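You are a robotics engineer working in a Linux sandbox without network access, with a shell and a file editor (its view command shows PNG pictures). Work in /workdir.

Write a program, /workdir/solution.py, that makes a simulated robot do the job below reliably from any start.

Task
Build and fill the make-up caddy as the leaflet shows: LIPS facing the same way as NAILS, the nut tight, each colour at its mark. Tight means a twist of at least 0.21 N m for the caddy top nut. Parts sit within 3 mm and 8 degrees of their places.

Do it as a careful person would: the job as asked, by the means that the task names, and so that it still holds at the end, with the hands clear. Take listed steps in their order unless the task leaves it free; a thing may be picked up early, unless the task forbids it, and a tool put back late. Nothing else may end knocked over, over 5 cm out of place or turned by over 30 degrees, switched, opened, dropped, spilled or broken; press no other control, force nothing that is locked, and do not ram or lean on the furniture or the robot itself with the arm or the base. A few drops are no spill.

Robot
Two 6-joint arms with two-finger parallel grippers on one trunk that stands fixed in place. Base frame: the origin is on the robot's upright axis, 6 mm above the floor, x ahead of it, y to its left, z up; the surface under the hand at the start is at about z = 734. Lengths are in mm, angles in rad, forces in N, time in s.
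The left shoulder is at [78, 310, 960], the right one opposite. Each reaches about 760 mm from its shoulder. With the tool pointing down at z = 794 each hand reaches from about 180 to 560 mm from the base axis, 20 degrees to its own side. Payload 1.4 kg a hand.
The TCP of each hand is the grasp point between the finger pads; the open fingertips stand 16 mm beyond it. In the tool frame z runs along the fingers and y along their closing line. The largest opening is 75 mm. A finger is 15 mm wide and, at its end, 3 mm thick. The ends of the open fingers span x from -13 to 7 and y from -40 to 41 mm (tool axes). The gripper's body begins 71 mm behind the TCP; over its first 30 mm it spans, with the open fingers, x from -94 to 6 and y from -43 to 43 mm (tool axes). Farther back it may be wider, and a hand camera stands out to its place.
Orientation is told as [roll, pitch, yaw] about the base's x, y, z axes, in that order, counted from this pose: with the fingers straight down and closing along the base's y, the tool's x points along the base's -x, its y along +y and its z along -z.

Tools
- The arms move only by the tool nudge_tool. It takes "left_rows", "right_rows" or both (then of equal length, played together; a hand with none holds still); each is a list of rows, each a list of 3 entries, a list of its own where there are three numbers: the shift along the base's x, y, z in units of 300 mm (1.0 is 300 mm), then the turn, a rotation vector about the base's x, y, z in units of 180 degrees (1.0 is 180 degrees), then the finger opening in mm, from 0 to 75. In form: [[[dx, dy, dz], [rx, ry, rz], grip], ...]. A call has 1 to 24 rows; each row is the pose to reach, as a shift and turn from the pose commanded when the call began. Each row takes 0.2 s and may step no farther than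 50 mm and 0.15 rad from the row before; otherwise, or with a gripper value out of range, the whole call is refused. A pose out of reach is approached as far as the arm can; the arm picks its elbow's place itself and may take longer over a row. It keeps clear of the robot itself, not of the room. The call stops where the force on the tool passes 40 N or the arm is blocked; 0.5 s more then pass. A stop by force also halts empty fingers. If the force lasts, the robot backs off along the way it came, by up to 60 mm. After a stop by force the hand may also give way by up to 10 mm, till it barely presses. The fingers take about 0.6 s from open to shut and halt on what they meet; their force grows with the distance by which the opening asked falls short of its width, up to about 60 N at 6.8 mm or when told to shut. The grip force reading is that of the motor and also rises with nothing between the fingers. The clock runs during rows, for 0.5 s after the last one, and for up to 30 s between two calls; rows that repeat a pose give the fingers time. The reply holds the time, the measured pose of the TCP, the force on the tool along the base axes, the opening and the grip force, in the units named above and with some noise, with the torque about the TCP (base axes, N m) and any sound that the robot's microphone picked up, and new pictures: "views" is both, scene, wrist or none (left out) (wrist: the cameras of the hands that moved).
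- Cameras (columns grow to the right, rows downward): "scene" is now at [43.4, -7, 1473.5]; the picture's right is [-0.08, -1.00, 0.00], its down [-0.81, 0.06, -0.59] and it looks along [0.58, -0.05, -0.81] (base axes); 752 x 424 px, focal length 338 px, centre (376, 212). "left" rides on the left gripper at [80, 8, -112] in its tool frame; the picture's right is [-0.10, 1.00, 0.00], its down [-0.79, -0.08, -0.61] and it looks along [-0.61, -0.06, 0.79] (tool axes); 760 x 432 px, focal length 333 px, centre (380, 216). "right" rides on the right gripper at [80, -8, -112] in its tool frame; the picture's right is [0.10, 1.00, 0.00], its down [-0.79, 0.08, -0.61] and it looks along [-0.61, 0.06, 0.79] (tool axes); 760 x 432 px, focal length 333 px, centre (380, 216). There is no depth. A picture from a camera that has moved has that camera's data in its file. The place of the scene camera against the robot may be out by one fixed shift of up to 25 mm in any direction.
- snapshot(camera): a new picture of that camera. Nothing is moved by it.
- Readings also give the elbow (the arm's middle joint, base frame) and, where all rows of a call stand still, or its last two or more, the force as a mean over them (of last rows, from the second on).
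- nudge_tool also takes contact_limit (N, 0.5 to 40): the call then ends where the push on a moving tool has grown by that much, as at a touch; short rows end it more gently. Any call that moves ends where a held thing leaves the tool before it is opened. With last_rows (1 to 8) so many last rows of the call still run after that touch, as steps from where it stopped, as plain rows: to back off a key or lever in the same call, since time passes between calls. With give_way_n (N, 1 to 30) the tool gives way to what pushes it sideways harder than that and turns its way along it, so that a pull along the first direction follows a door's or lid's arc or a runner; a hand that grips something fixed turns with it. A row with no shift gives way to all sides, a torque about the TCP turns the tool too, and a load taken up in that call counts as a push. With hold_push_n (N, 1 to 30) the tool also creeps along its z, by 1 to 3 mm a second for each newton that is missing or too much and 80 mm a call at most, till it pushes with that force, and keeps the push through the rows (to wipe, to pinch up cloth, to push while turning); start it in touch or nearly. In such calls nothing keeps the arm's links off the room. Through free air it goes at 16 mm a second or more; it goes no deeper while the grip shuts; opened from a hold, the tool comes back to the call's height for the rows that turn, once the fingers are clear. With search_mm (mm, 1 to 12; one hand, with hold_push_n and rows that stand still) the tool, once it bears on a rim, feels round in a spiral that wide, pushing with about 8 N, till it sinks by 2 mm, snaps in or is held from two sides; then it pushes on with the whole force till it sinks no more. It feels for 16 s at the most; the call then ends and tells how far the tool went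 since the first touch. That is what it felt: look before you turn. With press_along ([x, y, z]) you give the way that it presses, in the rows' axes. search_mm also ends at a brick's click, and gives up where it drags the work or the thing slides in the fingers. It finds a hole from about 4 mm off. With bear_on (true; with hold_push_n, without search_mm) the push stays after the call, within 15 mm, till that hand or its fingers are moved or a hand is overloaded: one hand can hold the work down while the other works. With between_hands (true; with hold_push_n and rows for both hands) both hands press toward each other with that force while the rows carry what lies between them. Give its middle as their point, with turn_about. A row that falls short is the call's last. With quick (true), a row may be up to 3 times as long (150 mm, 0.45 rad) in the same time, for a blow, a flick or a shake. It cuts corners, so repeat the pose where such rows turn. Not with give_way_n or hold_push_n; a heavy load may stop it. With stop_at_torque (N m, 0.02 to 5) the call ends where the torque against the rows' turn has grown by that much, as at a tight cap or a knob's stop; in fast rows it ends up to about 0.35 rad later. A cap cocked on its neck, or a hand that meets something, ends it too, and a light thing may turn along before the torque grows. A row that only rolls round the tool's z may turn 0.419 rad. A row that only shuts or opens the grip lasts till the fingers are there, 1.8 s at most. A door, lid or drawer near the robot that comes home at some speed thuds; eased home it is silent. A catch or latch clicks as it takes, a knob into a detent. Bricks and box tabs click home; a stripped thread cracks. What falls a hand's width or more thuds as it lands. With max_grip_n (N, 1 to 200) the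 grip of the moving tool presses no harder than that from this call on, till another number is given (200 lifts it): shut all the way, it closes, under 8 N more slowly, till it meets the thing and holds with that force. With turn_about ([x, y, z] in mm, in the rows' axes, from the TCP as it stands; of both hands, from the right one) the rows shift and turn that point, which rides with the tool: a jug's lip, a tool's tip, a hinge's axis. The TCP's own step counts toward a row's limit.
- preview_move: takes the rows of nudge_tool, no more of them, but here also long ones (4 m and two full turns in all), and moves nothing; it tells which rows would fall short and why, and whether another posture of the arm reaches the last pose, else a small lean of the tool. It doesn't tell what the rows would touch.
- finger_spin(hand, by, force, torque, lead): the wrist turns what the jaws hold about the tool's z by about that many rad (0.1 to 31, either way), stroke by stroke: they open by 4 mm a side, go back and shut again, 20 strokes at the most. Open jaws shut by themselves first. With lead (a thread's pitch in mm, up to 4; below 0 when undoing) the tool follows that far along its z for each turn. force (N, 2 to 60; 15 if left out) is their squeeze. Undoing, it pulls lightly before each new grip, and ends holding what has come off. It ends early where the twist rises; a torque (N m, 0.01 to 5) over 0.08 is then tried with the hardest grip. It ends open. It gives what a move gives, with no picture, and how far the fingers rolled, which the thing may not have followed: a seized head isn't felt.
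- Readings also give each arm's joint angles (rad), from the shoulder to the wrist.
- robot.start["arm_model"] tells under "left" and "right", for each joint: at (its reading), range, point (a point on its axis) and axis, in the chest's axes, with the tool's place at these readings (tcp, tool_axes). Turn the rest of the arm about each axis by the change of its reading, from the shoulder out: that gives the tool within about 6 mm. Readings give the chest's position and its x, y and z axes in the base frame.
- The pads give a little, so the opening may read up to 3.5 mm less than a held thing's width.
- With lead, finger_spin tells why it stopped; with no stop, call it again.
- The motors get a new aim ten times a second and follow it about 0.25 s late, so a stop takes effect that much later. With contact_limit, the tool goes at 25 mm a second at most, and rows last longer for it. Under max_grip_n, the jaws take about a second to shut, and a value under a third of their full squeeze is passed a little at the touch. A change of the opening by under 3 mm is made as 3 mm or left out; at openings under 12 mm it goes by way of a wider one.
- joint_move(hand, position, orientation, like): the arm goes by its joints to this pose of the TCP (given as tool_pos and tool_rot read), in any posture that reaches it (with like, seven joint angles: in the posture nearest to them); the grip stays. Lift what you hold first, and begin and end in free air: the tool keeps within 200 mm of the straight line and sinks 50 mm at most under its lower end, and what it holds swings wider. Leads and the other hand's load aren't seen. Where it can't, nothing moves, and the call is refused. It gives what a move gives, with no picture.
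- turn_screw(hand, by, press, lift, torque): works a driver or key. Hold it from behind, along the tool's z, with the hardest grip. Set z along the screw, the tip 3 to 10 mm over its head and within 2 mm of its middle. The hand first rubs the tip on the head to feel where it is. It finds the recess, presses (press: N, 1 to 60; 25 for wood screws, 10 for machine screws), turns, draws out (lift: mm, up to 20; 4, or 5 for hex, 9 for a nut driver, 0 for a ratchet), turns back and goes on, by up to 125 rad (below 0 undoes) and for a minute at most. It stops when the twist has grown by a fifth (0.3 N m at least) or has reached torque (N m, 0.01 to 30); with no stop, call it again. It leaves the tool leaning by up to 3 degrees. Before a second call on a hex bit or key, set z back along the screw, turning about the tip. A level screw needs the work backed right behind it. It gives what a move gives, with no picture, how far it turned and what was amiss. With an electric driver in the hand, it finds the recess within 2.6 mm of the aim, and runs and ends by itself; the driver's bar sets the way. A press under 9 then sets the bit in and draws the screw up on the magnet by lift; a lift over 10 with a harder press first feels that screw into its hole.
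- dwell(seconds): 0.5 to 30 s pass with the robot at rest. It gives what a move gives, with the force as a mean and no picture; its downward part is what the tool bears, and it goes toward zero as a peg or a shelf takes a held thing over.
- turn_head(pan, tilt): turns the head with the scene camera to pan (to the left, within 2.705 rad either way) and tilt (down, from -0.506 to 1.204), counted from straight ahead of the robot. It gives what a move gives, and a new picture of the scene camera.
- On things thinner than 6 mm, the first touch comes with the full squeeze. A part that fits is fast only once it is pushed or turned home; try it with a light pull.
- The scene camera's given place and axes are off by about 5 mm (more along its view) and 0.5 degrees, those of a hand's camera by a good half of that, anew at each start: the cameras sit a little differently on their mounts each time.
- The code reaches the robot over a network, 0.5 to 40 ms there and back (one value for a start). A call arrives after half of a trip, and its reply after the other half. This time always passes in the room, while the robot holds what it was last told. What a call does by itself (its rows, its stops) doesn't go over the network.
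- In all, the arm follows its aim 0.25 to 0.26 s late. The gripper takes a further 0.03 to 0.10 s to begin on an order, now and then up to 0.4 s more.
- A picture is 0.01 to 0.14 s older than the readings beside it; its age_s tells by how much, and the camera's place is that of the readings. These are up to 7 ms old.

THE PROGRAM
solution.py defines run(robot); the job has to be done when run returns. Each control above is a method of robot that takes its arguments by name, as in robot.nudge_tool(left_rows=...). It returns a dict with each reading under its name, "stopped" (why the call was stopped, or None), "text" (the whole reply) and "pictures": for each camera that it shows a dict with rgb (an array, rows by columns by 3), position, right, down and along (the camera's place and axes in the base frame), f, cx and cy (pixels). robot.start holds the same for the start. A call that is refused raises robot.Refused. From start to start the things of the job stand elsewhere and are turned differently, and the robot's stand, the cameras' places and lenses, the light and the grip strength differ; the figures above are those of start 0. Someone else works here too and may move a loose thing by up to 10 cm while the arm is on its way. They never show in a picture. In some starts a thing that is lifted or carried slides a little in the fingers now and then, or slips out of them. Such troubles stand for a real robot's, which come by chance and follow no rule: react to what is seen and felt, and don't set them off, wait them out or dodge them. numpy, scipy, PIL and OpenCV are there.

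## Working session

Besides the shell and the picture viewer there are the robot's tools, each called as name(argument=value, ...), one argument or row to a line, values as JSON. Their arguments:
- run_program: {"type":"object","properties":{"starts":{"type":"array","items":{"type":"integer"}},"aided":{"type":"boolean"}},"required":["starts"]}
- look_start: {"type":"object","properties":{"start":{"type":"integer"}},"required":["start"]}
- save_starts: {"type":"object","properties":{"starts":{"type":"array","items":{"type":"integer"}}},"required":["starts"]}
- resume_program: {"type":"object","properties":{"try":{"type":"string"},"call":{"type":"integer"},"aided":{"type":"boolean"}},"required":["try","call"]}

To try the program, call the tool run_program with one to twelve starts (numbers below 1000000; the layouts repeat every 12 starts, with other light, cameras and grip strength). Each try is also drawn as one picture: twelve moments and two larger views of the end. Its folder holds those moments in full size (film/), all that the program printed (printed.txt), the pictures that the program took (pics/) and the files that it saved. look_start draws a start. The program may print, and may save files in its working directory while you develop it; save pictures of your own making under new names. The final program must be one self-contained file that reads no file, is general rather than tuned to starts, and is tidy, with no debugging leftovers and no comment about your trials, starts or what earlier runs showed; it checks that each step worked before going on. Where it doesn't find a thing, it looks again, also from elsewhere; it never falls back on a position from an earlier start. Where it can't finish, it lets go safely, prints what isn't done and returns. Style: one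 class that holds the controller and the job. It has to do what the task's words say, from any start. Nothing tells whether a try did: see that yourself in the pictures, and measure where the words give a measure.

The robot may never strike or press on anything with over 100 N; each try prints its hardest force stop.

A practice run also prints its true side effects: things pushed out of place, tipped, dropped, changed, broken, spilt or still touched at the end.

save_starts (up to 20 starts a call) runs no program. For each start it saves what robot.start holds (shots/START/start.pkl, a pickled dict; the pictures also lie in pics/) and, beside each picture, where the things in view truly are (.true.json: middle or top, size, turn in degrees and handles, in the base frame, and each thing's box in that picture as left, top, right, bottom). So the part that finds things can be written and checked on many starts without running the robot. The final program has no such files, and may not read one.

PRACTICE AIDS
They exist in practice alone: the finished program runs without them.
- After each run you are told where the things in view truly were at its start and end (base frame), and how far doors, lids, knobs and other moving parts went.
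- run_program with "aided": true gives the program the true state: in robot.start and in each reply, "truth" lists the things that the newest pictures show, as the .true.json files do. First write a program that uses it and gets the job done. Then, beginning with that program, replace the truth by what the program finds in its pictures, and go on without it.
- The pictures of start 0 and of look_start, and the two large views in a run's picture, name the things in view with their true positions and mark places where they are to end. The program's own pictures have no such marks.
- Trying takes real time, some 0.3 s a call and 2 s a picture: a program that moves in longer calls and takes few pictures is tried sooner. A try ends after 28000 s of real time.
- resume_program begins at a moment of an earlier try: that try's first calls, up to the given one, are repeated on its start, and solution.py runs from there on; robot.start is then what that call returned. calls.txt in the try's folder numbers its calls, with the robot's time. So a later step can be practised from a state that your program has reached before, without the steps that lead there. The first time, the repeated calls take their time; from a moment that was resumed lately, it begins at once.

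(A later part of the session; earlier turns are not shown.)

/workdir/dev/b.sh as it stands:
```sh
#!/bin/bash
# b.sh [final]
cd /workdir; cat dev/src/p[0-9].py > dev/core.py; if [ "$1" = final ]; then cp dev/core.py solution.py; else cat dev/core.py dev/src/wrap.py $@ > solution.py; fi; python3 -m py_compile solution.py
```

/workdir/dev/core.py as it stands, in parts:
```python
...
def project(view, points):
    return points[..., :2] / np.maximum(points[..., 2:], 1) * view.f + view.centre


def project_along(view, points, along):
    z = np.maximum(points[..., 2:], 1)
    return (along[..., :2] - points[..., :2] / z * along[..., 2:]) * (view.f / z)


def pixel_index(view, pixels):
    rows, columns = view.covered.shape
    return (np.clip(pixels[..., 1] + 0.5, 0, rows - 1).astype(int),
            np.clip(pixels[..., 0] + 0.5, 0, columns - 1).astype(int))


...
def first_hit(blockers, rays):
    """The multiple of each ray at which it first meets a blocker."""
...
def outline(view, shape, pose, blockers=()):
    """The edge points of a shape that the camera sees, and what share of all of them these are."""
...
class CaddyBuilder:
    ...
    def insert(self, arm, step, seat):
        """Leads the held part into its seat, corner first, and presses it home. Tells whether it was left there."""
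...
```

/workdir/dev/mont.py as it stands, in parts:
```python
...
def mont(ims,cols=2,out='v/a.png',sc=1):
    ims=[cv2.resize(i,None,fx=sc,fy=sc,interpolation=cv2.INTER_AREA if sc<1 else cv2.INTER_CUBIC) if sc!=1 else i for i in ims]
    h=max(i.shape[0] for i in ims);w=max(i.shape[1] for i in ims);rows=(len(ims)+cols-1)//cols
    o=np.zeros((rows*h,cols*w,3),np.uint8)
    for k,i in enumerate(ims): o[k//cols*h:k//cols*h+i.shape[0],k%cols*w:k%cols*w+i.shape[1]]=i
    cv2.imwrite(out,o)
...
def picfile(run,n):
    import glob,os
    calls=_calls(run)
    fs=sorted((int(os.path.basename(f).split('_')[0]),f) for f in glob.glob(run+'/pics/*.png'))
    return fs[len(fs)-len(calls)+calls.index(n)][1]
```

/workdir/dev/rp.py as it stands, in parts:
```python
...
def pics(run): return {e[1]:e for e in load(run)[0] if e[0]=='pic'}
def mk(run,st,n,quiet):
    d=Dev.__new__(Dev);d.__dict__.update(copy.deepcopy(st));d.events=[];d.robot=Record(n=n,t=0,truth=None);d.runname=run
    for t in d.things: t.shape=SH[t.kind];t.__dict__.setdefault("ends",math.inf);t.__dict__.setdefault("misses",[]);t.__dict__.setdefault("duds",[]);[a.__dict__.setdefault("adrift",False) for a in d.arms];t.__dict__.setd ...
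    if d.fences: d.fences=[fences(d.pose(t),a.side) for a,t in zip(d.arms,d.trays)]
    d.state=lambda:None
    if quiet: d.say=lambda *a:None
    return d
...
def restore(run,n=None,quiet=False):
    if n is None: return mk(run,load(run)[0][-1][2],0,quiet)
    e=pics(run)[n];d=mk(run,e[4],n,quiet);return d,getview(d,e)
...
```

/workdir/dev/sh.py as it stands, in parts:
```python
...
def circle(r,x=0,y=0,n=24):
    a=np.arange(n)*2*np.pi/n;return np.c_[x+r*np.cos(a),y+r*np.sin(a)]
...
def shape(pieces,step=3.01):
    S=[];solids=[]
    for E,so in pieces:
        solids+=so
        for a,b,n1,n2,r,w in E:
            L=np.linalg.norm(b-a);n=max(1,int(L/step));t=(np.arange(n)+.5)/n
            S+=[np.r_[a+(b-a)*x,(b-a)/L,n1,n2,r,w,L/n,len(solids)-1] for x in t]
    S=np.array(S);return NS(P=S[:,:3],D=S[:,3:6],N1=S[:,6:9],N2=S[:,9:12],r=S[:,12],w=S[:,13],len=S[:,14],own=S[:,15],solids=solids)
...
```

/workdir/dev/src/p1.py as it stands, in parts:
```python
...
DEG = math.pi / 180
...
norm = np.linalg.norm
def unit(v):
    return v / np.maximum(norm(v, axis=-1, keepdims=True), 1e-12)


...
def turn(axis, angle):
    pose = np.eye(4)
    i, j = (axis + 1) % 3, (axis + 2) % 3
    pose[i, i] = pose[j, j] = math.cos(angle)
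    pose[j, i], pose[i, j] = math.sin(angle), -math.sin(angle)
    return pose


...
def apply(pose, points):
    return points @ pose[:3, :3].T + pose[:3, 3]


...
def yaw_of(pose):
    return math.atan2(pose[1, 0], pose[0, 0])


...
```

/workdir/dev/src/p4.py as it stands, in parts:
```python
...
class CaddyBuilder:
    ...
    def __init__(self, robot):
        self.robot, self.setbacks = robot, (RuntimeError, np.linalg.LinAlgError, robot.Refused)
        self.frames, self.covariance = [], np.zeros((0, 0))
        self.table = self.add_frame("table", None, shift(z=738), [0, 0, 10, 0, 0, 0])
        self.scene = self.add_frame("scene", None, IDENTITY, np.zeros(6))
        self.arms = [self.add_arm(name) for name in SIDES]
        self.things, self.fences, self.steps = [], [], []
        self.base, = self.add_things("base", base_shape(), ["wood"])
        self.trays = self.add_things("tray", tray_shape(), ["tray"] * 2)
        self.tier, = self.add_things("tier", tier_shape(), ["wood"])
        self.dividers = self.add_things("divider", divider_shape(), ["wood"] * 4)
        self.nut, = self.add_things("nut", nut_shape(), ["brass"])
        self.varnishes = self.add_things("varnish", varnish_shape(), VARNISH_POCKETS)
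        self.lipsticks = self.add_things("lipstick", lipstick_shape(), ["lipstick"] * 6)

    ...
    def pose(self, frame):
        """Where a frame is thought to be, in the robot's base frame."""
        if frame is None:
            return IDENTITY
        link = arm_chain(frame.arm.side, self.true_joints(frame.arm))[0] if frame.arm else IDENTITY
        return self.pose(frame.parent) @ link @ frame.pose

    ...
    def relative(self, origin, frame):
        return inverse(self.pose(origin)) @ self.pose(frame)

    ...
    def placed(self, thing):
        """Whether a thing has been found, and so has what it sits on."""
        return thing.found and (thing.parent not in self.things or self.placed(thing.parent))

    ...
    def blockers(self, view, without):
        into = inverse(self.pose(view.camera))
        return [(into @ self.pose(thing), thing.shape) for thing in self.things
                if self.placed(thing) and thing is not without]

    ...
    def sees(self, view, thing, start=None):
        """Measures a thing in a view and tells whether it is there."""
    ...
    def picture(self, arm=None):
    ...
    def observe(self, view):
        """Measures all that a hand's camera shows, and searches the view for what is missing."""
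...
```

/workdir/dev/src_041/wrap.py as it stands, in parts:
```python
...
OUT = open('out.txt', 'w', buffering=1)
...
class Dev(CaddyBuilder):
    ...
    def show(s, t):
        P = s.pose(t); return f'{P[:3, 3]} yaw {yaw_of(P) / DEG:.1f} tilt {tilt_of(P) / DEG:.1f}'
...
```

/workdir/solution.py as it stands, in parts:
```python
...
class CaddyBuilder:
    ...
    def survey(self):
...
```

View /workdir/runs/041_start143/film.png

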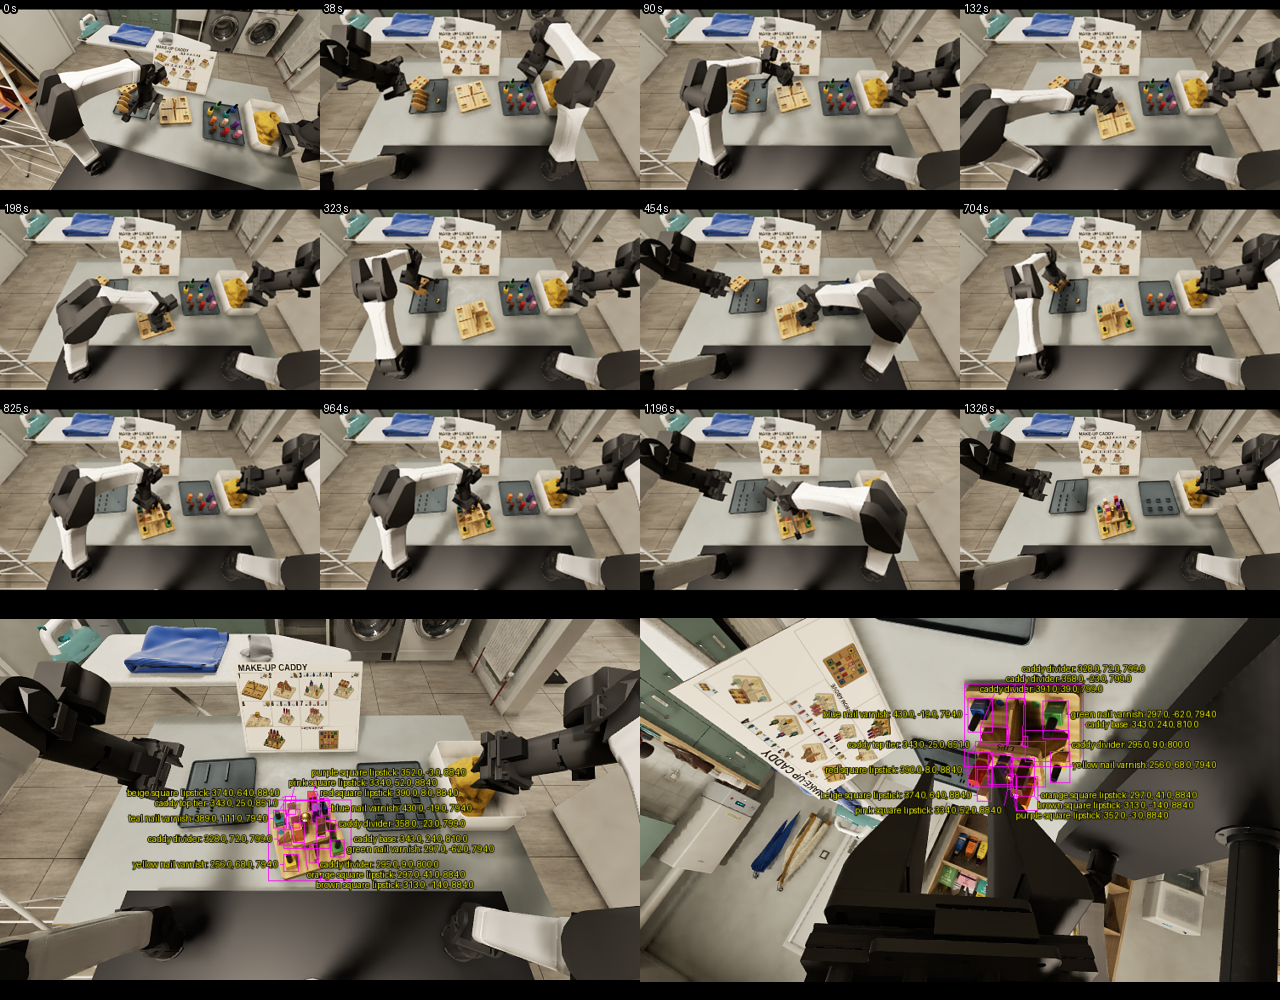

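```bash
cd /workdir; ls runs/041_start143 runs/041_start143/pics | head -80; cat dev/src/wrap.py; cat dev/rp.py; cat dev/ov.py; ls runs | tail -60
```

```text
runs/041_start143:
calls.txt
film
film.png
pics
printed.txt
solution.py

runs/041_start143/pics:
000_left.json
000_left.png
000_right.json
000_right.png
000_scene.json
000_scene.png
003_scene.json
003_scene.png
004_scene.json
004_scene.png
009_right.json
009_right.png
012_right.json
012_right.png
014_right.json
014_right.png
016_right.json
016_right.png
018_right.json
018_right.png
021_right.json
021_right.png
024_right.json
024_right.png
027_right.json
027_right.png
029_right.json
029_right.png
034_left.json
034_left.png
036_left.json
036_left.png
039_left.json
039_left.png
041_left.json
041_left.png
044_left.json
044_left.png
046_left.json
046_left.png
050_left.json
050_left.png
053_left.json
053_left.png
055_left.json
055_left.png
058_left.json
058_left.png
060_left.json
060_left.png
064_left.json
064_left.png
070_left.json
070_left.png
074_left.json
074_left.png
094_left.json
094_left.png
098_left.json
098_left.png
100_left.json
100_left.png
103_left.json
103_left.png
106_left.json
106_left.png
109_left.json
109_left.png
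110_right.json
110_right.png
112_left.json


# ======== development wrapper
import pickle, time, traceback, copy
np.set_printoptions(precision=1, suppress=True, linewidth=200)
OUT = open('out.txt', 'w', buffering=1)
class Tap:
    def __init__(s, robot):
        s._r = robot; s.start = robot.start if len(robot.start.get('pictures') or ()) == 3 else pickle.load(open('/workdir/shots/0/start.pkl', 'rb')); s.Refused = robot.Refused; s.n = 0; s.log = []; s.t = 0; s.truth = robot.start.get('truth'); s.last = robot.start
    def __getattr__(s, name):
        def f(**k):
            s.n += 1
            r = getattr(s._r, name)(**k); s.t = r.get('t', s.t)
            if r.get('pictures'): s.truth = r.get('truth'); s.pic = list(r['pictures'].values())[0]
            else: s.last = r
            s.log.append((s.n, name, k, {a: b for a, b in r.items() if a not in ('pictures',)}))
            odd = {a: b for a, b in r.items() if b and not (a.startswith(('left_', 'right_', 'chest', 'head', 'stops so', 'stopped in')) or 'joints allow' in a or a in ('text', 't', 'pictures', 'truth'))}
            if odd: print(f'!! {s.n} {name}', str(odd)[:300], file=OUT)
            return r
        return f
class Dev(CaddyBuilder):
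    def __init__(s, robot):
        s.events = []; super().__init__(Tap(robot)); s.t0 = time.process_time()
    def state(s):
        sh = {id(t.shape): t.kind for t in s.things}
        return copy.deepcopy({k: v for k, v in s.__dict__.items() if k not in ('robot', 'events')}, sh)
    def say(s, *a):
        print(f'[{s.robot.n} t{s.robot.t:.0f}]', *a, file=OUT)
    def picture(s, arm=None):
        v = super().picture(arm); v.n = s.robot.n
        s.events.append(('pic', v.n, v.camera.name, {k: x for k, x in s.robot.pic.items() if k != 'rgb'}, s.state(), s.robot.truth))
        return v
    def measure(s, view, frame, shape, colour, blockers, start=None):
        e = s.relative(view.camera, frame); f = super().measure(view, frame, shape, colour, blockers, start)
        l = outline(view, shape, f.pose if f else e, blockers)
        s.events.append(('fit', view.n, frame.name, f and f.quality, l.pixels.astype(np.float32)))
        if f:
            d = to_twist(inverse(e @ shift(*shape.centre)) @ f.pose @ shift(*shape.centre))
            s.say(f'  . {view.camera.name[0]} {frame.name:16s} q{f.quality:.2f} e{f.edges:.2f} p{f.paint:.2f} sh{f.share:.2f} s{f.surprise:.1f} d{norm(d[:3]):.1f} r{norm(d[3:]) / DEG:.1f}', '' if f.quality > GOOD_FIT else 'BAD')
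        return f
    def hunt(s, view, thing, *a, **k):
        thing.fit = None; r = super().hunt(view, thing, *a, **k); thing.fit and s.say('hunt', thing.name, r, thing.fit and round(thing.fit.quality, 2), s.show(thing) if r else ''); return r
    def err(s, arm, pose):
        P = s.pose(arm.tool); return f'{P[:3, 3] - pose[:3, 3]} {to_twist(P @ inverse(pose))[3:] / DEG}'
    def glide(s, arm, poses, *a, **k):
        r = super().glide(arm, poses, *a, **k); s.say('  glide', s.err(arm, poses[-1])); return r
    def shake(s, arm, command, *a, **k):
        P = s.tool_at(arm, command); r = super().shake(arm, command, *a, **k); s.say('  shake', s.err(arm, P), (arm.command - arm.q) * 1e3); return r
    def take(s, arm, thing, grasp):
        s.say('TAKE', thing.name, arm.name, s.show(thing), 'tilt', round(180 - tilt_of(grasp.pose) / DEG), grasp.pose[:3, 3]); r = super().take(arm, thing, grasp); s.say('TOOK', r, arm.gap, arm.q); return r
    def show(s, t):
        P = s.pose(t); return f'{P[:3, 3]} yaw {yaw_of(P) / DEG:.1f} tilt {tilt_of(P) / DEG:.1f}'
def run(robot):
    d = Dev(robot); w0 = time.strftime('%X')
    try: d.run()
    except Exception: print(traceback.format_exc())
    finally:
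        d.events.append(('end', d.robot.n, d.state())); d.say('cpu', round(time.process_time() - d.t0), w0, time.strftime('%X'))
        pickle.dump((d.events, d.robot.log), open('log.pkl', 'wb'))
def _off(s, st): e = s.offset(st); return f'{e[:3]} {e[3:] / DEG}'
def _wrap(name, after=None, before=None):
    def f(s, *a, **k):
        before and before(s, *a, **k); r = getattr(CaddyBuilder, name)(s, *a, **k); after and after(s, r, *a, **k); return r
    setattr(Dev, name, f)
def _cur(s): return next((x for x in getattr(s, 'steps', []) if not x.done), None)
_wrap('watch', lambda s, r, arm, both=False: s.say('WATCH', _off(s, _cur(s)), 'inhand', to_twist(arm.held.pose @ arm.grasp.pose) * [1, 1, 1, 57, 57, 57], arm.gap))
_wrap('work', lambda s, r, arm, *a: s.say('WORK', r, _off(s, _cur(s)) if arm.held is not s.base else (s.err(arm, a[1][0][0]), a[1][0][1], round(a[2], 2)), 'F', s.robot.last[arm.name + '_contact_force']))
_wrap('hover', None, lambda s, arm, st, seat, signs, tol: s.say('HOVER', st.thing.name, signs))
_wrap('insert', lambda s, r, arm, st, seat: s.say('INSERTED', st.thing.name, r))
def _allow(s, view, arm):
    c = np.trace(s.covariance); CaddyBuilder.allow_for_slip(s, view, arm)
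    if np.trace(s.covariance) > c: s.say('UPSET', arm.held.name, view.camera.name)
Dev.allow_for_slip = _allow
def resume(s, run, n):
    ev = pickle.load(open(f'/workdir/runs/{run}/log.pkl', 'rb'))[0]; sh = {t.kind: t.shape for t in s.things}
    st = ev[-1][2] if n == ev[-1][1] else [e for e in ev if e[0] == 'pic' and e[1] == n][0][4]
    s.__dict__.update(st); s.robot.n = n; s.t0 = time.process_time()
    for t in s.things: t.shape = sh[t.kind]
    s.fences = [fences(s.pose(t), a.side) for a, t in zip(s.arms, s.trays)]
_wrap('sits', lambda s, r, st: s.say('SITS', st.thing.name, r, st.thing.fit and round(st.thing.fit.quality, 2), _off(s, st)))
_wrap('resists', lambda s, r, arm: s.say('RESISTS', r, s.robot.last[arm.name + '_ft_torque'], (arm.command - arm.q) * 1e3, arm.gap))
_wrap('stroke', lambda s, r, arm, st, c: s.say('STROKE', r, len(c), s.robot.last[arm.name + '_ft_torque'], round((arm.command - arm.q)[5] * 1e3), s.offset(st)[:3]))
_wrap('best_turn', lambda s, r, steps: s.say('TURN', round(r / DEG), s.show(s.base)))
_wrap('check_ends', lambda s, r, v, t: s.say('  ends', t.name, round(t.ends), s.pose(t)[:3, 2]))
_wrap('lose', None, lambda s, t: s.say('LOST', t.name, s.show(t)))
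_wrap('restage', lambda s, r, *a: s.say('RESTAGED', r), lambda s, st, p: s.say('RESTAGE', st.thing.name, len(p)))
_wrap('set_down', None, lambda s, arm, sp: s.say('SETDOWN', arm.held.name))
_wrap('survey', lambda s, r: s.say('SURVEYED'))
def _attempt(s, st, last):
    try: return CaddyBuilder.attempt(s, st, last)
    except Exception as e: s.say('SETBACK', st.thing.name, e, [f.name for f in traceback.extract_tb(e.__traceback__) if f.name != 'f'][2:]); raise
Dev.attempt = _attempt
_wrap('drag', None, lambda s, arm, tool, t, move: s.say('DRAG', t.name, s.show(t), move[:2, 3], round(tilt_of(tool @ DOWN) / DEG)))
_wrap('dislodge', None, lambda s, t: s.say('DISLODGE', t.name, s.show(t)))
_wrap('meeting', lambda s, r, arm, st: s.say('MEETING', round(r.cost, 1), hasattr(r, 'pose') and (r.pose[:3, 3], r.pose[:3, 2], r.grasp.pose[:3, 3], r.fits)))
_wrap('hand_over', lambda s, r, arm, st: s.say('HANDED', r, [a.gap for a in s.arms], [a.q for a in s.arms]))
"""offline replay helpers: from rp import *; d,view=restore('009_start0',21); view=advance(d,23)"""
import sys,glob,json,io,os;sys.path.insert(0,'/workdir/dev')
os.environ['OMP_NUM_THREADS']='1';os.environ['OPENBLAS_NUM_THREADS']='1'
os.system('cd /workdir; cat dev/src/p[0-9].py dev/src/wrap.py > /tmp/all%d.py'%os.getpid())
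exec(compile(open('/tmp/all%d.py'%os.getpid()).read().replace("OUT = open('out.txt', 'w', buffering=1)","OUT = sys.stdout"),'/tmp/all%d.py'%os.getpid(),'exec'))
from mont import mont,picfile
SH=dict(base=base_shape(),tray=tray_shape(),divider=divider_shape(),tier=tier_shape(),nut=nut_shape(),lipstick=lipstick_shape(),varnish=varnish_shape())
@lru_cache(2)
def load(run): return pickle.load(open(f'/workdir/runs/{run}/log.pkl','rb'))
def pics(run): return {e[1]:e for e in load(run)[0] if e[0]=='pic'}
def mk(run,st,n,quiet):
    d=Dev.__new__(Dev);d.__dict__.update(copy.deepcopy(st));d.events=[];d.robot=Record(n=n,t=0,truth=None);d.runname=run
    for t in d.things: t.shape=SH[t.kind];t.__dict__.setdefault("ends",math.inf);t.__dict__.setdefault("misses",[]);t.__dict__.setdefault("duds",[]);[a.__dict__.setdefault("adrift",False) for a in d.arms];t.__dict__.setdefault("strayed",t.kind in LOW_GRIPS and (t.ends<1e9 or tilt_of(t.pose)>.1))
    if d.fences: d.fences=[fences(d.pose(t),a.side) for a,t in zip(d.arms,d.trays)]
    d.state=lambda:None
    if quiet: d.say=lambda *a:None
    return d
def getview(d,e):
    pic=dict(e[3],rgb=cv2.imread(picfile('/workdir/runs/'+d.runname,e[1]))[:,:,::-1]);d.robot.n=e[1];d.robot.pic=pic;d.robot.snapshot=lambda camera:{'pictures':{camera:pic}}
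    return d.picture({'left':d.arms[0],'right':d.arms[1]}.get(e[2]))
def restore(run,n=None,quiet=False):
    if n is None: return mk(run,load(run)[0][-1][2],0,quiet)
    e=pics(run)[n];d=mk(run,e[4],n,quiet);return d,getview(d,e)
def advance(d,n):
    e=pics(d.runname)[n]
    for k,name,a,r in load(d.runname)[1]:
        if d.robot.n<k<n: d.read(r,d.arms["right_rows" in a])
    for a,b in zip(d.arms,e[4]['arms']): a.command=b.command;a.opening=b.opening
    return getview(d,e)
def truth(start):
    T={}
    for f in glob.glob(f'/workdir/shots/{start%12}/pics/*.true.json')+glob.glob(f'/workdir/runs/00[389]_start{start%12}/pics/*.true.json'):
        for t in json.load(open(f))['things']: T[t['name'],round(t['centre'][0]/8) if 'divider' in t['name'] else 0]=t
    return list(T.values())
def draw(d,view,things=None,k=2,crop=None,poses=()):
    im=cv2.resize(np.ascontiguousarray(d.robot.pic['rgb'][:,:,::-1]),None,fx=k,fy=k,interpolation=cv2.INTER_CUBIC)
    for t,P in [(t,d.relative(view.camera,t)) for t in (d.things if things is None else things) if t.found]+list(poses):
        for p in outline(view,t.shape,P,d.blockers(view,t)).pixels: cv2.circle(im,tuple(int(x) for x in (p+.5)*k),1,(0,255,0),-1)
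    if crop: im=im[crop[1]*k:crop[3]*k,crop[0]*k:crop[2]*k]
    return im
"""ov.py RUN cols scale n1 n2 ... : overlays of fits (green good, red bad); n may be n:x0,y0,x1,y1"""
import sys,glob,pickle,cv2,numpy as np;sys.path.insert(0,'dev')
from mont import mont,picfile
import os
if os.path.exists("v/a.png"): os.remove("v/a.png")
ims=[];C={}
for a in sys.argv[4:]:
    r=sys.argv[1]
    if '/' in a: r,a=a.split('/')
    run=glob.glob(f'runs/{r}' if '_' in r else f'runs/{r}_*')[0]
    if run not in C: C={run:pickle.load(open(run+'/log.pkl','rb'))[0]}
    n,*crop=a.split(':');n=int(n);im=cv2.imread(picfile(run,n));k=2;im=cv2.resize(im,None,fx=k,fy=k,interpolation=cv2.INTER_CUBIC)
    for e in C[run]:
        if e[0]=='fit' and e[1]==n:
            for p in e[4]: cv2.circle(im,tuple(int(x) for x in (p+.5)*k),1,(0,255,0) if e[3] and e[3]>.5 else (255,0,255),-1)
    if crop: x0,y0,x1,y1=[int(x)*k for x in crop[0].split(',')];im=im[y0:y1,x0:x1].copy()
    cv2.putText(im,f'{run[5:]} {n}',(5,30),0,1,(0,0,255),2);ims.append(im)
mont(ims,int(sys.argv[2]),'v/a.png',float(sys.argv[3])/2)
032_start99
033_start104
033_start98
034_start104
034_start98
035_start60
035_start61
035_start63
035_start64
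035_start65
035_start98
036_start108
036_start110
037_start111
037_start112
037_start113
037_start114
037_start115
037_start116
037_start117
037_start118
037_start119
037_start120
037_start121
037_start122
038_start115
038_start117
038_start119
038_start86
038_start97
039_start123
039_start124
039_start125
039_start126
039_start127
039_start128
039_start129
039_start130
039_start131
039_start132
039_start133
039_start134
040_start48
040_start49
040_start50
040_start52
040_start56
040_start57
041_start135
041_start136
041_start137
041_start138
041_start139
041_start140
041_start141
041_start142
041_start143
041_start144
041_start145
041_start146
```

```bash
cd /workdir; cat dev/mont.py; python3 - <<'E'
import sys,cv2
sys.path.insert(0,'dev')
from mont import *
ims=[]
for n in (50,53,55,58,60,64):
    im=cv2.imread(picfile('runs/041_start143',n)); cv2.putText(im,str(n),(5,30),0,1,(0,0,255),2); ims.append(im)
mont(ims,2,'v/a.png',1)
E
sed -n 40,66p runs/041_start143/calls.txt | cut -c1-150
```

```text
import sys,cv2,numpy as np
def mont(ims,cols=2,out='v/a.png',sc=1):
    ims=[cv2.resize(i,None,fx=sc,fy=sc,interpolation=cv2.INTER_AREA if sc<1 else cv2.INTER_CUBIC) if sc!=1 else i for i in ims]
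    h=max(i.shape[0] for i in ims);w=max(i.shape[1] for i in ims);rows=(len(ims)+cols-1)//cols
    o=np.zeros((rows*h,cols*w,3),np.uint8)
    for k,i in enumerate(ims): o[k//cols*h:k//cols*h+i.shape[0],k%cols*w:k%cols*w+i.shape[1]]=i
    cv2.imwrite(out,o)
if __name__=='__main__':
    mont([cv2.imread(f) for f in sys.argv[4:]],int(sys.argv[2]),sys.argv[1],float(sys.argv[3]))
import functools
@functools.lru_cache(8)
def _calls(run):
    import pickle
    return [e[0] for e in pickle.load(open(run+'/log.pkl','rb'))[1] if e[1] in ('snapshot','turn_head')]
def picfile(run,n):
    import glob,os
    calls=_calls(run)
    fs=sorted((int(os.path.basename(f).split('_')[0]),f) for f in glob.glob(run+'/pics/*.png'))
    return fs[len(fs)-len(calls)+calls.index(n)][1]
40 62.3 s nudge_tool
41 65.3 s nudge_tool
42 65.3 s snapshot
43 71.4 s nudge_tool
44 71.4 s snapshot
45 75.4 s nudge_tool
46 75.4 s snapshot
47 79.2 s nudge_tool
48 79.2 s snapshot
49 82.2 s nudge_tool
50 82.2 s snapshot
51 84.5 s nudge_tool
52 87.2 s nudge_tool
53 87.2 s snapshot
54 89.5 s nudge_tool
55 93.5 s nudge_tool
56 97.4 s nudge_tool
57 97.5 s snapshot
58 103.3 s nudge_tool
59 107.3 s nudge_tool
60 107.3 s snapshot
61 109.3 s nudge_tool
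62 110.9 s nudge_tool
63 112.5 s nudge_tool
64 114.0 s nudge_tool
65 115.6 s nudge_tool
66 117.1 s nudge_toolTraceback (most recent call last):
  File "<stdin>", line 6, in <module>
  File "/workdir/dev/mont.py", line 17, in picfile
    calls=_calls(run)
  File "/workdir/dev/mont.py", line 14, in _calls
    return [e[0] for e in pickle.load(open(run+'/log.pkl','rb'))[1] if e[1] in ('snapshot','turn_head')]
                                      ~~~~^^^^^^^^^^^^^^^^^^^^^
FileNotFoundError: [Errno 2] No such file or directory: 'runs/041_start143/log.pkl'
```

```bash
cd /workdir; python3 - <<'E'
import sys,cv2
sys.path.insert(0,'dev')
from mont import *
ims=[]
for n in (44,46,50,53,55,58):
    im=cv2.imread(f'runs/041_start143/pics/{n:03d}_left.png'); cv2.putText(im,str(n),(5,30),0,1,(0,0,255),2); ims.append(im)
mont(ims,2,'v/a.png',1)
E
```

```text
(no output)
```

View /workdir/v/a.png

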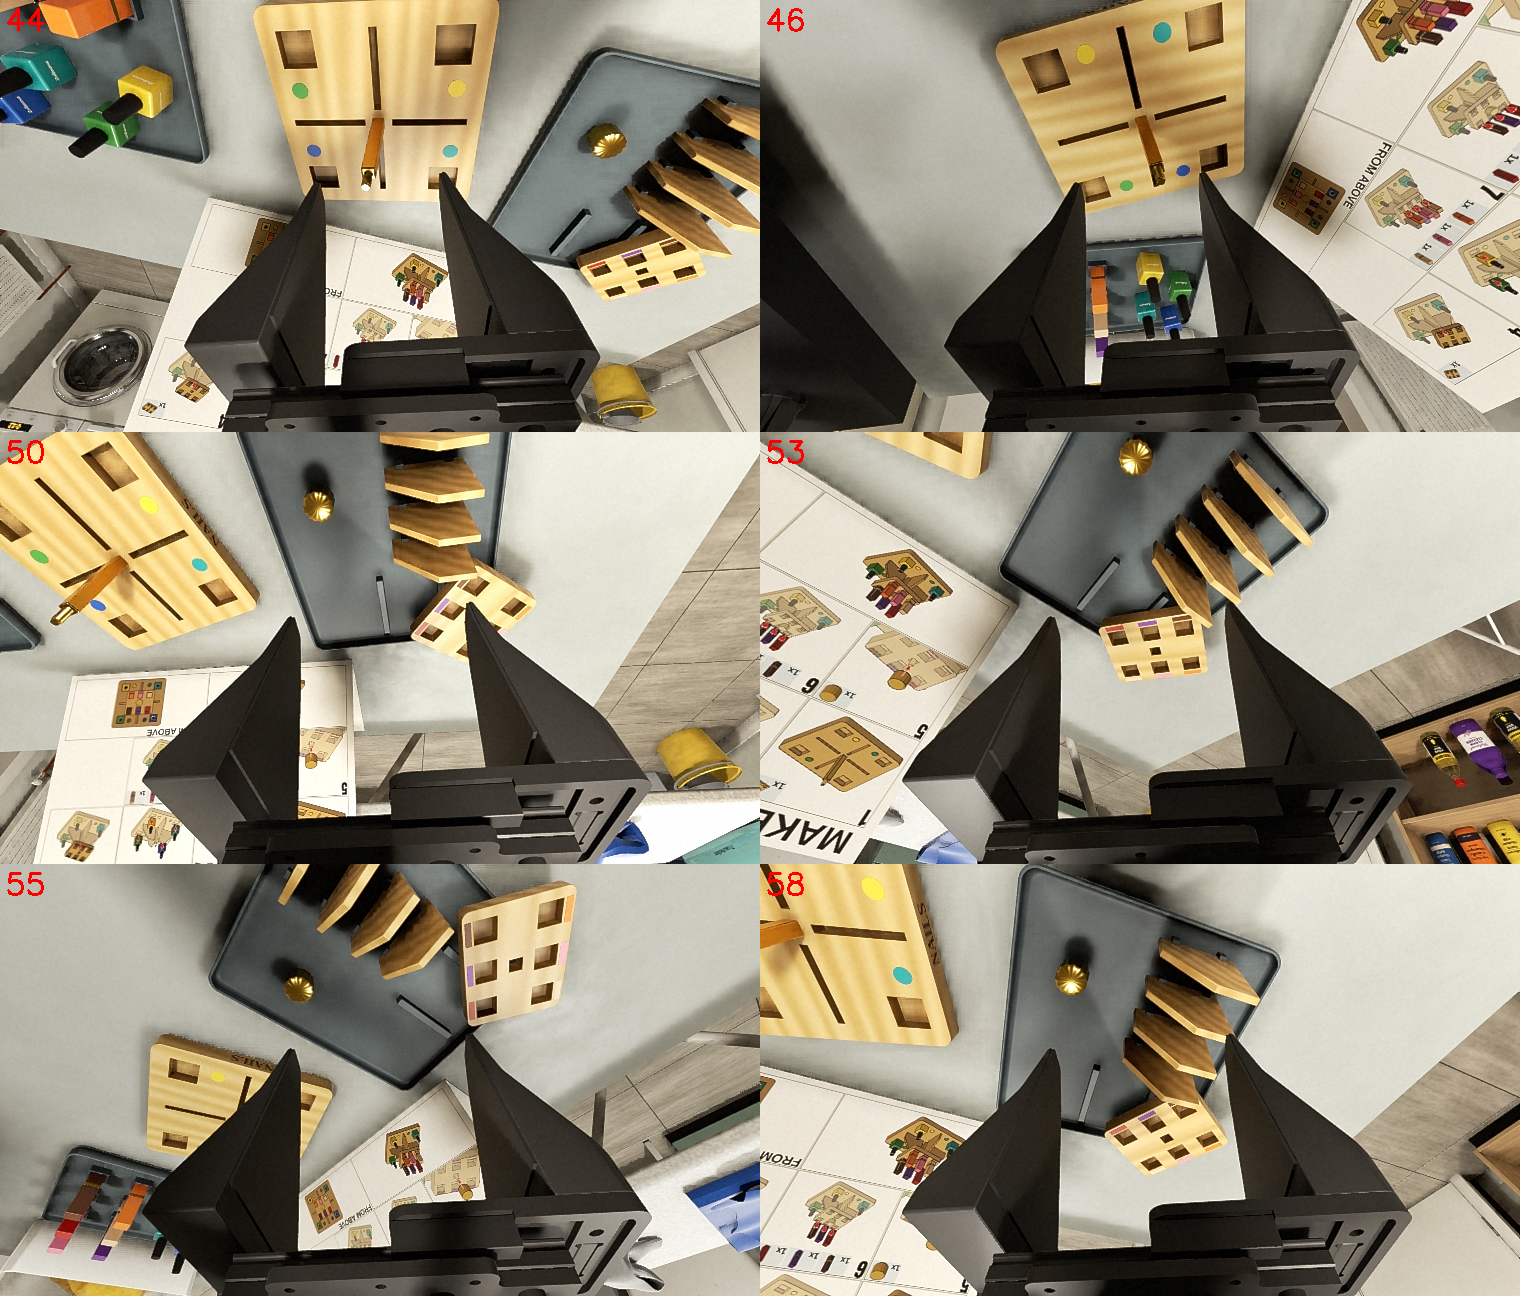

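```bash
cd /workdir; cp solution.py dev/final_041.py; cat > dev/x8.py <<'E'


_sm = spot_match
def spot_match(view, shape, pose, blockers):
    r = _sm(view, shape, pose, blockers)
    if len(shape.spots) == 6: print('spot', view.n, round(r, 2), file=OUT)
    return r
def _run(s):
    s.survey(); print('tier', s.show(s.tier))
Dev.run = _run
E
dev/b.sh dev/x8.py
```

```text
(no output)
```

run_program(
  starts=[143],
  aided=true,
)

```text
start 143: the program ran to its end; ended at 84 s after 50 calls; force stops 0; side effects: none; picture: runs/042_start143/film.png
truly, at the start (base frame, mm): caddy base middle [508.0, 42.0, 810.0], turned -162.0 degrees; caddy divider middle [403.0, 356.0, 796.0], turned -85.0 degrees; caddy divider middle [438.0, 358.0, 796.0], turned -85.0 degrees; caddy divider middle [473.0, 361.0, 796.0], turned -85.0 degrees; caddy divider middle [508.0, 364.0, 796.0], turned -85.0 degrees; teal nail varnish middle [548.0, -287.0, 791.0], turned -79.0 degrees; yellow nail varnish middle [543.0, -187.0, 791.0], turned -99.0 degrees; blue nail varnish middle [600.0, -334.0, 791.0], turned -72.0 degrees; green nail varnish middle [595.0, -234.0, 791.0], turned -92.0 degrees; caddy top tier middle [603.0, 420.0, 775.0], turned 146.0 degrees; beige square lipstick middle [471.0, -266.0, 791.0], turned -87.0 degrees; pink square lipstick middle [415.0, -333.0, 791.0], turned -87.0 degrees; orange square lipstick middle [468.0, -201.0, 791.0], turned -87.0 degrees; red square lipstick middle [412.0, -269.0, 791.0], turned -87.0 degrees; purple square lipstick middle [475.0, -330.0, 791.0], turned -87.0 degrees; brown square lipstick middle [408.0, -204.0, 791.0], turned -87.0 degrees
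truly, at the end (base frame, mm): caddy base middle [508.0, 42.0, 810.0], turned -162.0 degrees; caddy divider middle [403.0, 356.0, 796.0], turned -85.0 degrees; caddy divider middle [438.0, 358.0, 796.0], turned -85.0 degrees; caddy divider middle [473.0, 361.0, 796.0], turned -85.0 degrees; caddy divider middle [508.0, 364.0, 796.0], turned -85.0 degrees; teal nail varnish middle [548.0, -287.0, 791.0], turned -79.0 degrees; yellow nail varnish middle [543.0, -187.0, 791.0], turned -99.0 degrees; blue nail varnish middle [600.0, -334.0, 791.0], turned -72.0 degrees; green nail varnish middle [595.0, -234.0, 791.0], turned -92.0 degrees; caddy top tier middle [603.0, 420.0, 775.0], turned 146.0 degrees; beige square lipstick middle [471.0, -266.0, 791.0], turned -87.0 degrees; pink square lipstick middle [415.0, -333.0, 791.0], turned -87.0 degrees; orange square lipstick middle [468.0, -201.0, 791.0], turned -87.0 degrees; red square lipstick middle [412.0, -269.0, 791.0], turned -87.0 degrees; purple square lipstick middle [475.0, -330.0, 791.0], turned -87.0 degrees; brown square lipstick middle [408.0, -204.0, 791.0], turned -87.0 degrees
tier [602.9 428.5 763.4] yaw 146.0 tilt 0.1
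```

```bash
cd /workdir; cp dev/final_041.py solution.py; grep -E 'tier|spot' runs/042_start143/out.txt; ls runs/042_start143/pics/*.png | xargs -n1 basename | tr '\n' ' '; sed -n 30,52p runs/042_start143/calls.txt; ls runs/041_start143/pics/*.png | xargs -n1 basename | head -32| tr '\n' ' '; grep -n snapshot runs/041_start143/calls.txt | head -24
```

```text
spot 42 0.51
spot 42 0.46
[42 t64] hunt tier False 0.88 
spot 42 0.0
spot 42 0.0
[42 t64] hunt tier False 0.94 
spot 44 0.95
spot 44 -0.46
[44 t72]   . l tier             q0.95 e0.95 p0.92 sh0.96 s0.3 d4.7 r4.4 
[44 t72] hunt tier True 0.95 [604.2 428.3 761.6] yaw 145.6 tilt 0.3
[46 t77]   . l tier             q0.87 e0.88 p0.97 sh1.00 s1.3 d0.7 r0.3 
[48 t81]   . l tier             q0.95 e0.97 p0.90 sh0.81 s1.8 d0.9 r0.1 
[50 t84]   . l tier             q0.92 e0.92 p0.95 sh0.51 s1.1 d0.4 r0.0 
000_left.png 000_right.png 000_scene.png 003_scene.png 004_scene.png 009_right.png 012_right.png 014_right.png 016_right.png 019_right.png 021_right.png 025_right.png 028_right.png 030_right.png 035_left.png 037_left.png 040_left.png 042_left.png 045_left.png 047_left.png 051_left.png 054_left.png 057_left.png 059_left.png 062_left.png 30 50.8 s nudge_tool
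31 50.8 s snapshot
32 52.2 s nudge_tool
33 52.2 s snapshot
34 53.2 s nudge_tool
35 53.2 s snapshot
36 55.8 s nudge_tool
37 55.9 s snapshot
38 59.6 s nudge_tool
39 59.6 s snapshot
40 61.1 s nudge_tool
41 64.1 s nudge_tool
42 64.1 s snapshot
43 72.1 s nudge_tool
44 72.1 s snapshot
45 77.2 s nudge_tool
46 77.3 s snapshot
47 81.2 s nudge_tool
48 81.2 s snapshot
49 84.2 s nudge_tool
50 84.3 s snapshot
000_left.png 000_right.png 000_scene.png 003_scene.png 004_scene.png 009_right.png 012_right.png 014_right.png 016_right.png 018_right.png 021_right.png 024_right.png 027_right.png 029_right.png 034_left.png 036_left.png 039_left.png 041_left.png 044_left.png 046_left.png 050_left.png 053_left.png 055_left.png 058_left.png 060_left.png 064_left.png 070_left.png 074_left.png 094_left.png 098_left.png 100_left.png 103_left.png 4:4 5.7 s snapshot
8:8 16.2 s snapshot
10:10 17.9 s snapshot
12:12 19.3 s snapshot
14:14 20.3 s snapshot
16:16 22.8 s snapshot
18:18 26.5 s snapshot
21:21 30.6 s snapshot
23:23 38.2 s snapshot
25:25 41.9 s snapshot
29:29 50.4 s snapshot
31:31 51.9 s snapshot
33:33 53.3 s snapshot
35:35 54.3 s snapshot
37:37 57.0 s snapshot
39:39 60.8 s snapshot
42:42 65.3 s snapshot
44:44 71.4 s snapshot
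46:46 75.4 s snapshot
48:48 79.2 s snapshot
50:50 82.2 s snapshot
53:53 87.2 s snapshot
57:57 97.5 s snapshot
60:60 107.3 s snapshotxargs: basename: terminated by signal 13
```

```bash
cd /workdir; cat > dev/t50.py <<'E'
from rp import *
import rp
run='042_start143'
e=pics(run)[42]
d=mk(run,e[4],42,False)
pic=dict(e[3],rgb=cv2.imread('/workdir/runs/041_start143/pics/050_left.png')[:,:,::-1]);d.robot.pic=pic;d.robot.snapshot=lambda camera:{'pictures':{camera:pic}}
v=d.picture(d.arms[0])
sm=rp.spot_match
def f(view,shape,pose,bl):
    r=sm(view,shape,pose,bl)
    if len(shape.spots)==6:
        points = apply(pose, np.array([at for _, at in shape.spots]));index = pixel_index(view, project(view, points))
        shown = (view.covered[index] == 0) & (first_hit(bl, points) > 0.99) & (unit(points) @ pose[:3, Z] < -0.3)
        print('spot',round(r,2),round(yaw_of(d.pose(view.camera)@pose)/DEG),shown*1,view.rgb[index].round().tolist())
    return r
rp.spot_match=f
d.say=lambda *a: 'tier' in str(a) and print(*a)
d.observe(v)
E
cd dev; python3 t50.py
```

```text
Traceback (most recent call last):
  File "/workdir/dev/t50.py", line 4, in <module>
    e=pics(run)[42]
      ~~~~^^^^^
  File "/workdir/dev/rp.py", line 10, in pics
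    def pics(run): return {e[1]:e for e in load(run)[0] if e[0]=='pic'}
                                           ~~~~^^^^^
  File "/workdir/dev/rp.py", line 9, in load
    def load(run): return pickle.load(open(f'/workdir/runs/{run}/log.pkl','rb'))
                          ~~~~~~~~~~~^^^^^^^^^^^^^^^^^^^^^^^^^^^^^^^^^^^^^^^^^^^
AttributeError: Can't get attribute 'Refused' on <module '__main__' from '/workdir/dev/t50.py'>
```

```bash
cd /workdir; sed -i "s/if k not in ('robot', 'events')}, sh)/if k not in ('robot', 'events', 'setbacks')}, sh)/" dev/src/wrap.py; cd dev; sed -i '2a class Refused(Exception): pass' t50.py; python3 t50.py
```

```text
spot 0.34 146 [1 1 1 1 0 0] [[240.0, 231.0, 180.0], [203.0, 158.0, 214.0], [230.0, 154.0, 138.0], [245.0, 194.0, 97.0], [70.0, 53.0, 49.0], [47.0, 42.0, 33.0]]
spot 0.59 -34 [0 0 1 1 1 1] [[47.0, 42.0, 33.0], [70.0, 53.0, 49.0], [245.0, 194.0, 97.0], [230.0, 154.0, 138.0], [203.0, 158.0, 214.0], [240.0, 231.0, 180.0]]
  . l tier             q0.91 e0.91 p0.83 sh0.76 s0.6 d12.4 r16.1 
hunt tier True 0.91 [602.  427.3 763.4] yaw -33.9 tilt 0.4
```

```bash
cd /workdir/dev; nproc; cat > t51.py <<'E'
from rp import *
from multiprocessing import Pool
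class Refused(Exception): pass
def job(run):
    out=[]
    P=pics(run)
    for n,e in P.items():
        if e[2]=='scene': continue
        st=e[4]
        if not st['tier'].found: continue
        if any(t.parent is st['tier'] for t in st['lipsticks']): break
        d,v=restore(run,n,True)
        t=d.tier
        if not d.placed(t): continue
        bl=d.blockers(v,t)
        line=outline(v,t.shape,d.relative(v.camera,t),bl)
        if not(line.share>.3 or line.length>250): continue
        if not d.sees(v,t): continue
        f=t.fit;bl=d.blockers(v,t)
        a,b=(spot_match(v,t.shape,f.pose@turn(Z,k),bl) for k in (0,math.pi))
        points = apply(f.pose, np.array([at for _, at in t.shape.spots]));index = pixel_index(v, project(v, points))
        shown = (v.covered[index] == 0) & (first_hit(bl, points) > 0.99) & (unit(points) @ f.pose[:3, Z] < -0.3)
        px=norm(project_along(v,points,5.7*f.pose[:3,Y][None].repeat(6,0)),axis=1)
        out.append((run,n,t.parent.name,a,b,int(shown.sum()),f.quality,px[shown].min() if shown.any() else 0))
    return out
if __name__=='__main__':
    runs=[os.path.basename(r) for r in sorted(glob.glob('/workdir/runs/039_*'))]+['042_start143']
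    with Pool(4) as p: R=p.map(job,runs,1)
    pickle.dump(R,open('/tmp/t51.pkl','wb'))
    for r in R:
        print(r[0][0])
        for ph in ('table','tool','base'):
            x=[e for e in r if e[2]==ph and (e[3] or e[4])]
            print('  ',ph,len([e for e in r if e[2]==ph]),len(x),' '.join(f'{e[3]-e[4]:.1f}' for e in x[:22]))
E
timeout 570 python3 t51.py
```

```text
2
039_start123
   table 59 31 1.0 0.8 0.9 0.9 1.1 0.9 0.9 1.1 0.9 0.9 0.8 0.8 0.8 0.7 0.9 1.0 1.1 1.2 1.2 1.1 1.3 1.2
   tool 10 3 -1.1 -1.0 -1.0
   base 20 18 0.9 0.9 0.4 0.2 0.8 0.8 0.7 0.8 0.8 0.7 0.7 0.7 0.9 0.8 0.9 1.1 1.2 1.2
039_start124
   table 70 28 1.3 1.2 1.3 1.2 1.1 1.1 0.9 1.1 1.5 1.3 1.3 1.5 1.3 1.2 1.2 1.0 1.1 1.3 1.2 1.2 1.2 1.2
   tool 7 0 
   base 25 17 1.6 1.3 1.3 1.3 1.3 1.3 1.3 1.3 1.2 1.2 1.2 1.2 1.2 1.2 1.2 1.4 1.1
039_start125
   table 46 26 1.5 1.2 1.5 1.2 1.3 1.3 0.6 1.2 1.2 1.2 1.2 1.2 1.2 1.2 1.3 1.3 1.3 0.5 0.7 0.7 0.7 1.4
   tool 9 8 1.1 1.4 1.4 1.2 1.4 1.2 1.4 1.4
   base 23 19 1.5 1.4 1.3 1.4 1.4 1.5 1.5 1.5 1.5 1.5 1.5 1.5 1.5 1.5 1.5 1.5 1.5 0.8 1.5
039_start126
   table 56 21 1.2 1.6 1.6 1.6 1.2 1.1 1.0 1.0 1.6 1.6 1.6 1.6 1.6 1.6 1.6 1.6 1.6 1.2 1.3 1.3 1.3
   tool 17 0 
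   base 22 17 1.0 1.5 1.5 1.5 1.1 1.1 1.1 1.1 1.1 1.2 1.1 1.1 1.1 1.3 1.2 0.8 1.3
039_start127
   table 53 30 1.3 1.5 1.4 1.6 1.3 1.3 1.5 1.3 1.3 1.3 1.3 1.4 1.4 1.4 1.3 1.3 1.3 1.2 1.3 1.3 1.3 1.3
   tool 6 5 -0.7 0.2 0.1 0.3 0.2
   base 24 22 0.0 1.0 0.9 1.1 1.0 1.1 1.1 1.1 1.2 1.1 1.1 1.1 1.2 1.2 1.2 1.2 1.2 1.2 0.8 1.3 1.4 1.3
039_start128
   table 61 12 1.5 1.5 1.4 1.0 1.0 1.2 1.3 1.4 1.2 1.2 1.5 1.2
   tool 6 0 
   base 22 18 1.4 1.5 1.5 1.5 1.4 1.4 1.4 1.4 1.4 1.4 1.4 1.4 1.4 1.4 1.4 1.2 1.3 0.9
039_start129
   table 60 27 1.0 1.5 1.4 1.4 1.2 1.1 1.4 1.4 1.4 1.4 1.4 1.4 1.4 1.4 1.4 1.4 1.4 1.4 1.7 1.4 1.0 1.4
   tool 5 0 
   base 24 23 1.3 1.1 1.3 1.1 1.1 1.1 1.2 1.2 1.3 1.3 1.4 1.3 1.4 1.4 1.3 1.3 1.3 1.4 1.4 0.6 1.4 1.3
039_start130
   table 42 12 1.6 1.6 1.2 1.0 0.8 1.3 1.1 1.1 1.4 1.3 1.1 1.3
   tool 6 1 1.4
   base 24 22 1.4 1.2 1.3 1.4 1.4 1.4 1.0 1.0 1.0 1.0 1.0 1.0 1.0 1.0 1.0 1.0 1.0 1.4 1.4 1.1 1.3 1.2
039_start131
   table 57 21 1.4 1.4 1.3 1.3 1.3 1.4 1.4 1.4 1.5 1.6 1.5 1.5 1.4 1.4 1.4 1.5 1.4 1.5 1.3 1.2 1.5
   tool 8 0 
   base 21 17 1.3 1.4 1.4 1.4 1.5 1.5 1.5 1.5 1.5 1.5 1.5 1.5 1.5 1.5 1.5 1.4 0.9
039_start132
   table 51 29 1.4 1.0 1.1 1.0 1.0 1.0 1.0 1.0 1.0 1.3 1.3 1.2 1.2 1.0 1.0 1.1 1.1 1.1 1.3 1.3 1.3 1.3
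   tool 6 2 1.5 1.4
   base 25 19 1.6 1.5 1.5 1.4 1.4 1.4 1.3 1.3 1.3 1.3 1.3 1.3 1.3 1.3 1.3 1.3 1.3 1.4 1.4
039_start133
   table 58 5 1.1 1.2 1.1 1.2 1.1
   tool 6 0 
   base 22 18 1.6 1.5 1.6 1.5 1.5 1.5 1.4 1.5 1.4 1.5 1.4 1.4 1.4 1.4 1.4 1.4 0.7 1.0
039_start134
   table 60 31 1.1 1.5 1.1 1.4 1.4 1.4 1.3 1.4 1.4 1.4 1.1 1.1 1.2 1.1 1.2 1.4 1.1 1.2 1.1 1.1 1.2 1.4
   tool 8 7 0.6 1.3 1.4 1.4 1.4 0.9 1.4
   base 24 24 1.3 1.1 1.0 1.1 1.1 1.1 1.3 1.3 1.2 1.3 1.3 1.3 1.3 1.3 1.3 1.3 1.3 1.5 1.0 1.4 1.2 1.2
042_start143
   table 3 2 1.4 1.1
   tool 0 0 
   base 0 0 
```

```bash
cd /workdir/dev; cat >> t50.py <<'E'
t=d.tier;pts=project(v,apply(t.fit.pose,np.array([at for _,at in t.shape.spots])))
k=7;ims=[]
for mark in (0,1):
    im=cv2.resize(np.ascontiguousarray(pic['rgb'][:,:,::-1]),None,fx=k,fy=k,interpolation=cv2.INTER_CUBIC)
    for p in pts[:6*mark]: cv2.circle(im,tuple(int(x) for x in (p+.5)*k),4,(0,255,0),-1)
    ims.append(im[115*k:235*k,405*k:545*k])
mont(ims,2,'/workdir/v/a.png',.7)
E
python3 t50.py
```

```text
spot 0.34 146 [1 1 1 1 0 0] [[240.0, 231.0, 180.0], [203.0, 158.0, 214.0], [230.0, 154.0, 138.0], [245.0, 194.0, 97.0], [70.0, 53.0, 49.0], [47.0, 42.0, 33.0]]
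spot 0.59 -34 [0 0 1 1 1 1] [[47.0, 42.0, 33.0], [70.0, 53.0, 49.0], [245.0, 194.0, 97.0], [230.0, 154.0, 138.0], [203.0, 158.0, 214.0], [240.0, 231.0, 180.0]]
  . l tier             q0.91 e0.91 p0.83 sh0.76 s0.6 d12.4 r16.1 
hunt tier True 0.91 [602.  427.3 763.4] yaw -33.9 tilt 0.4
```

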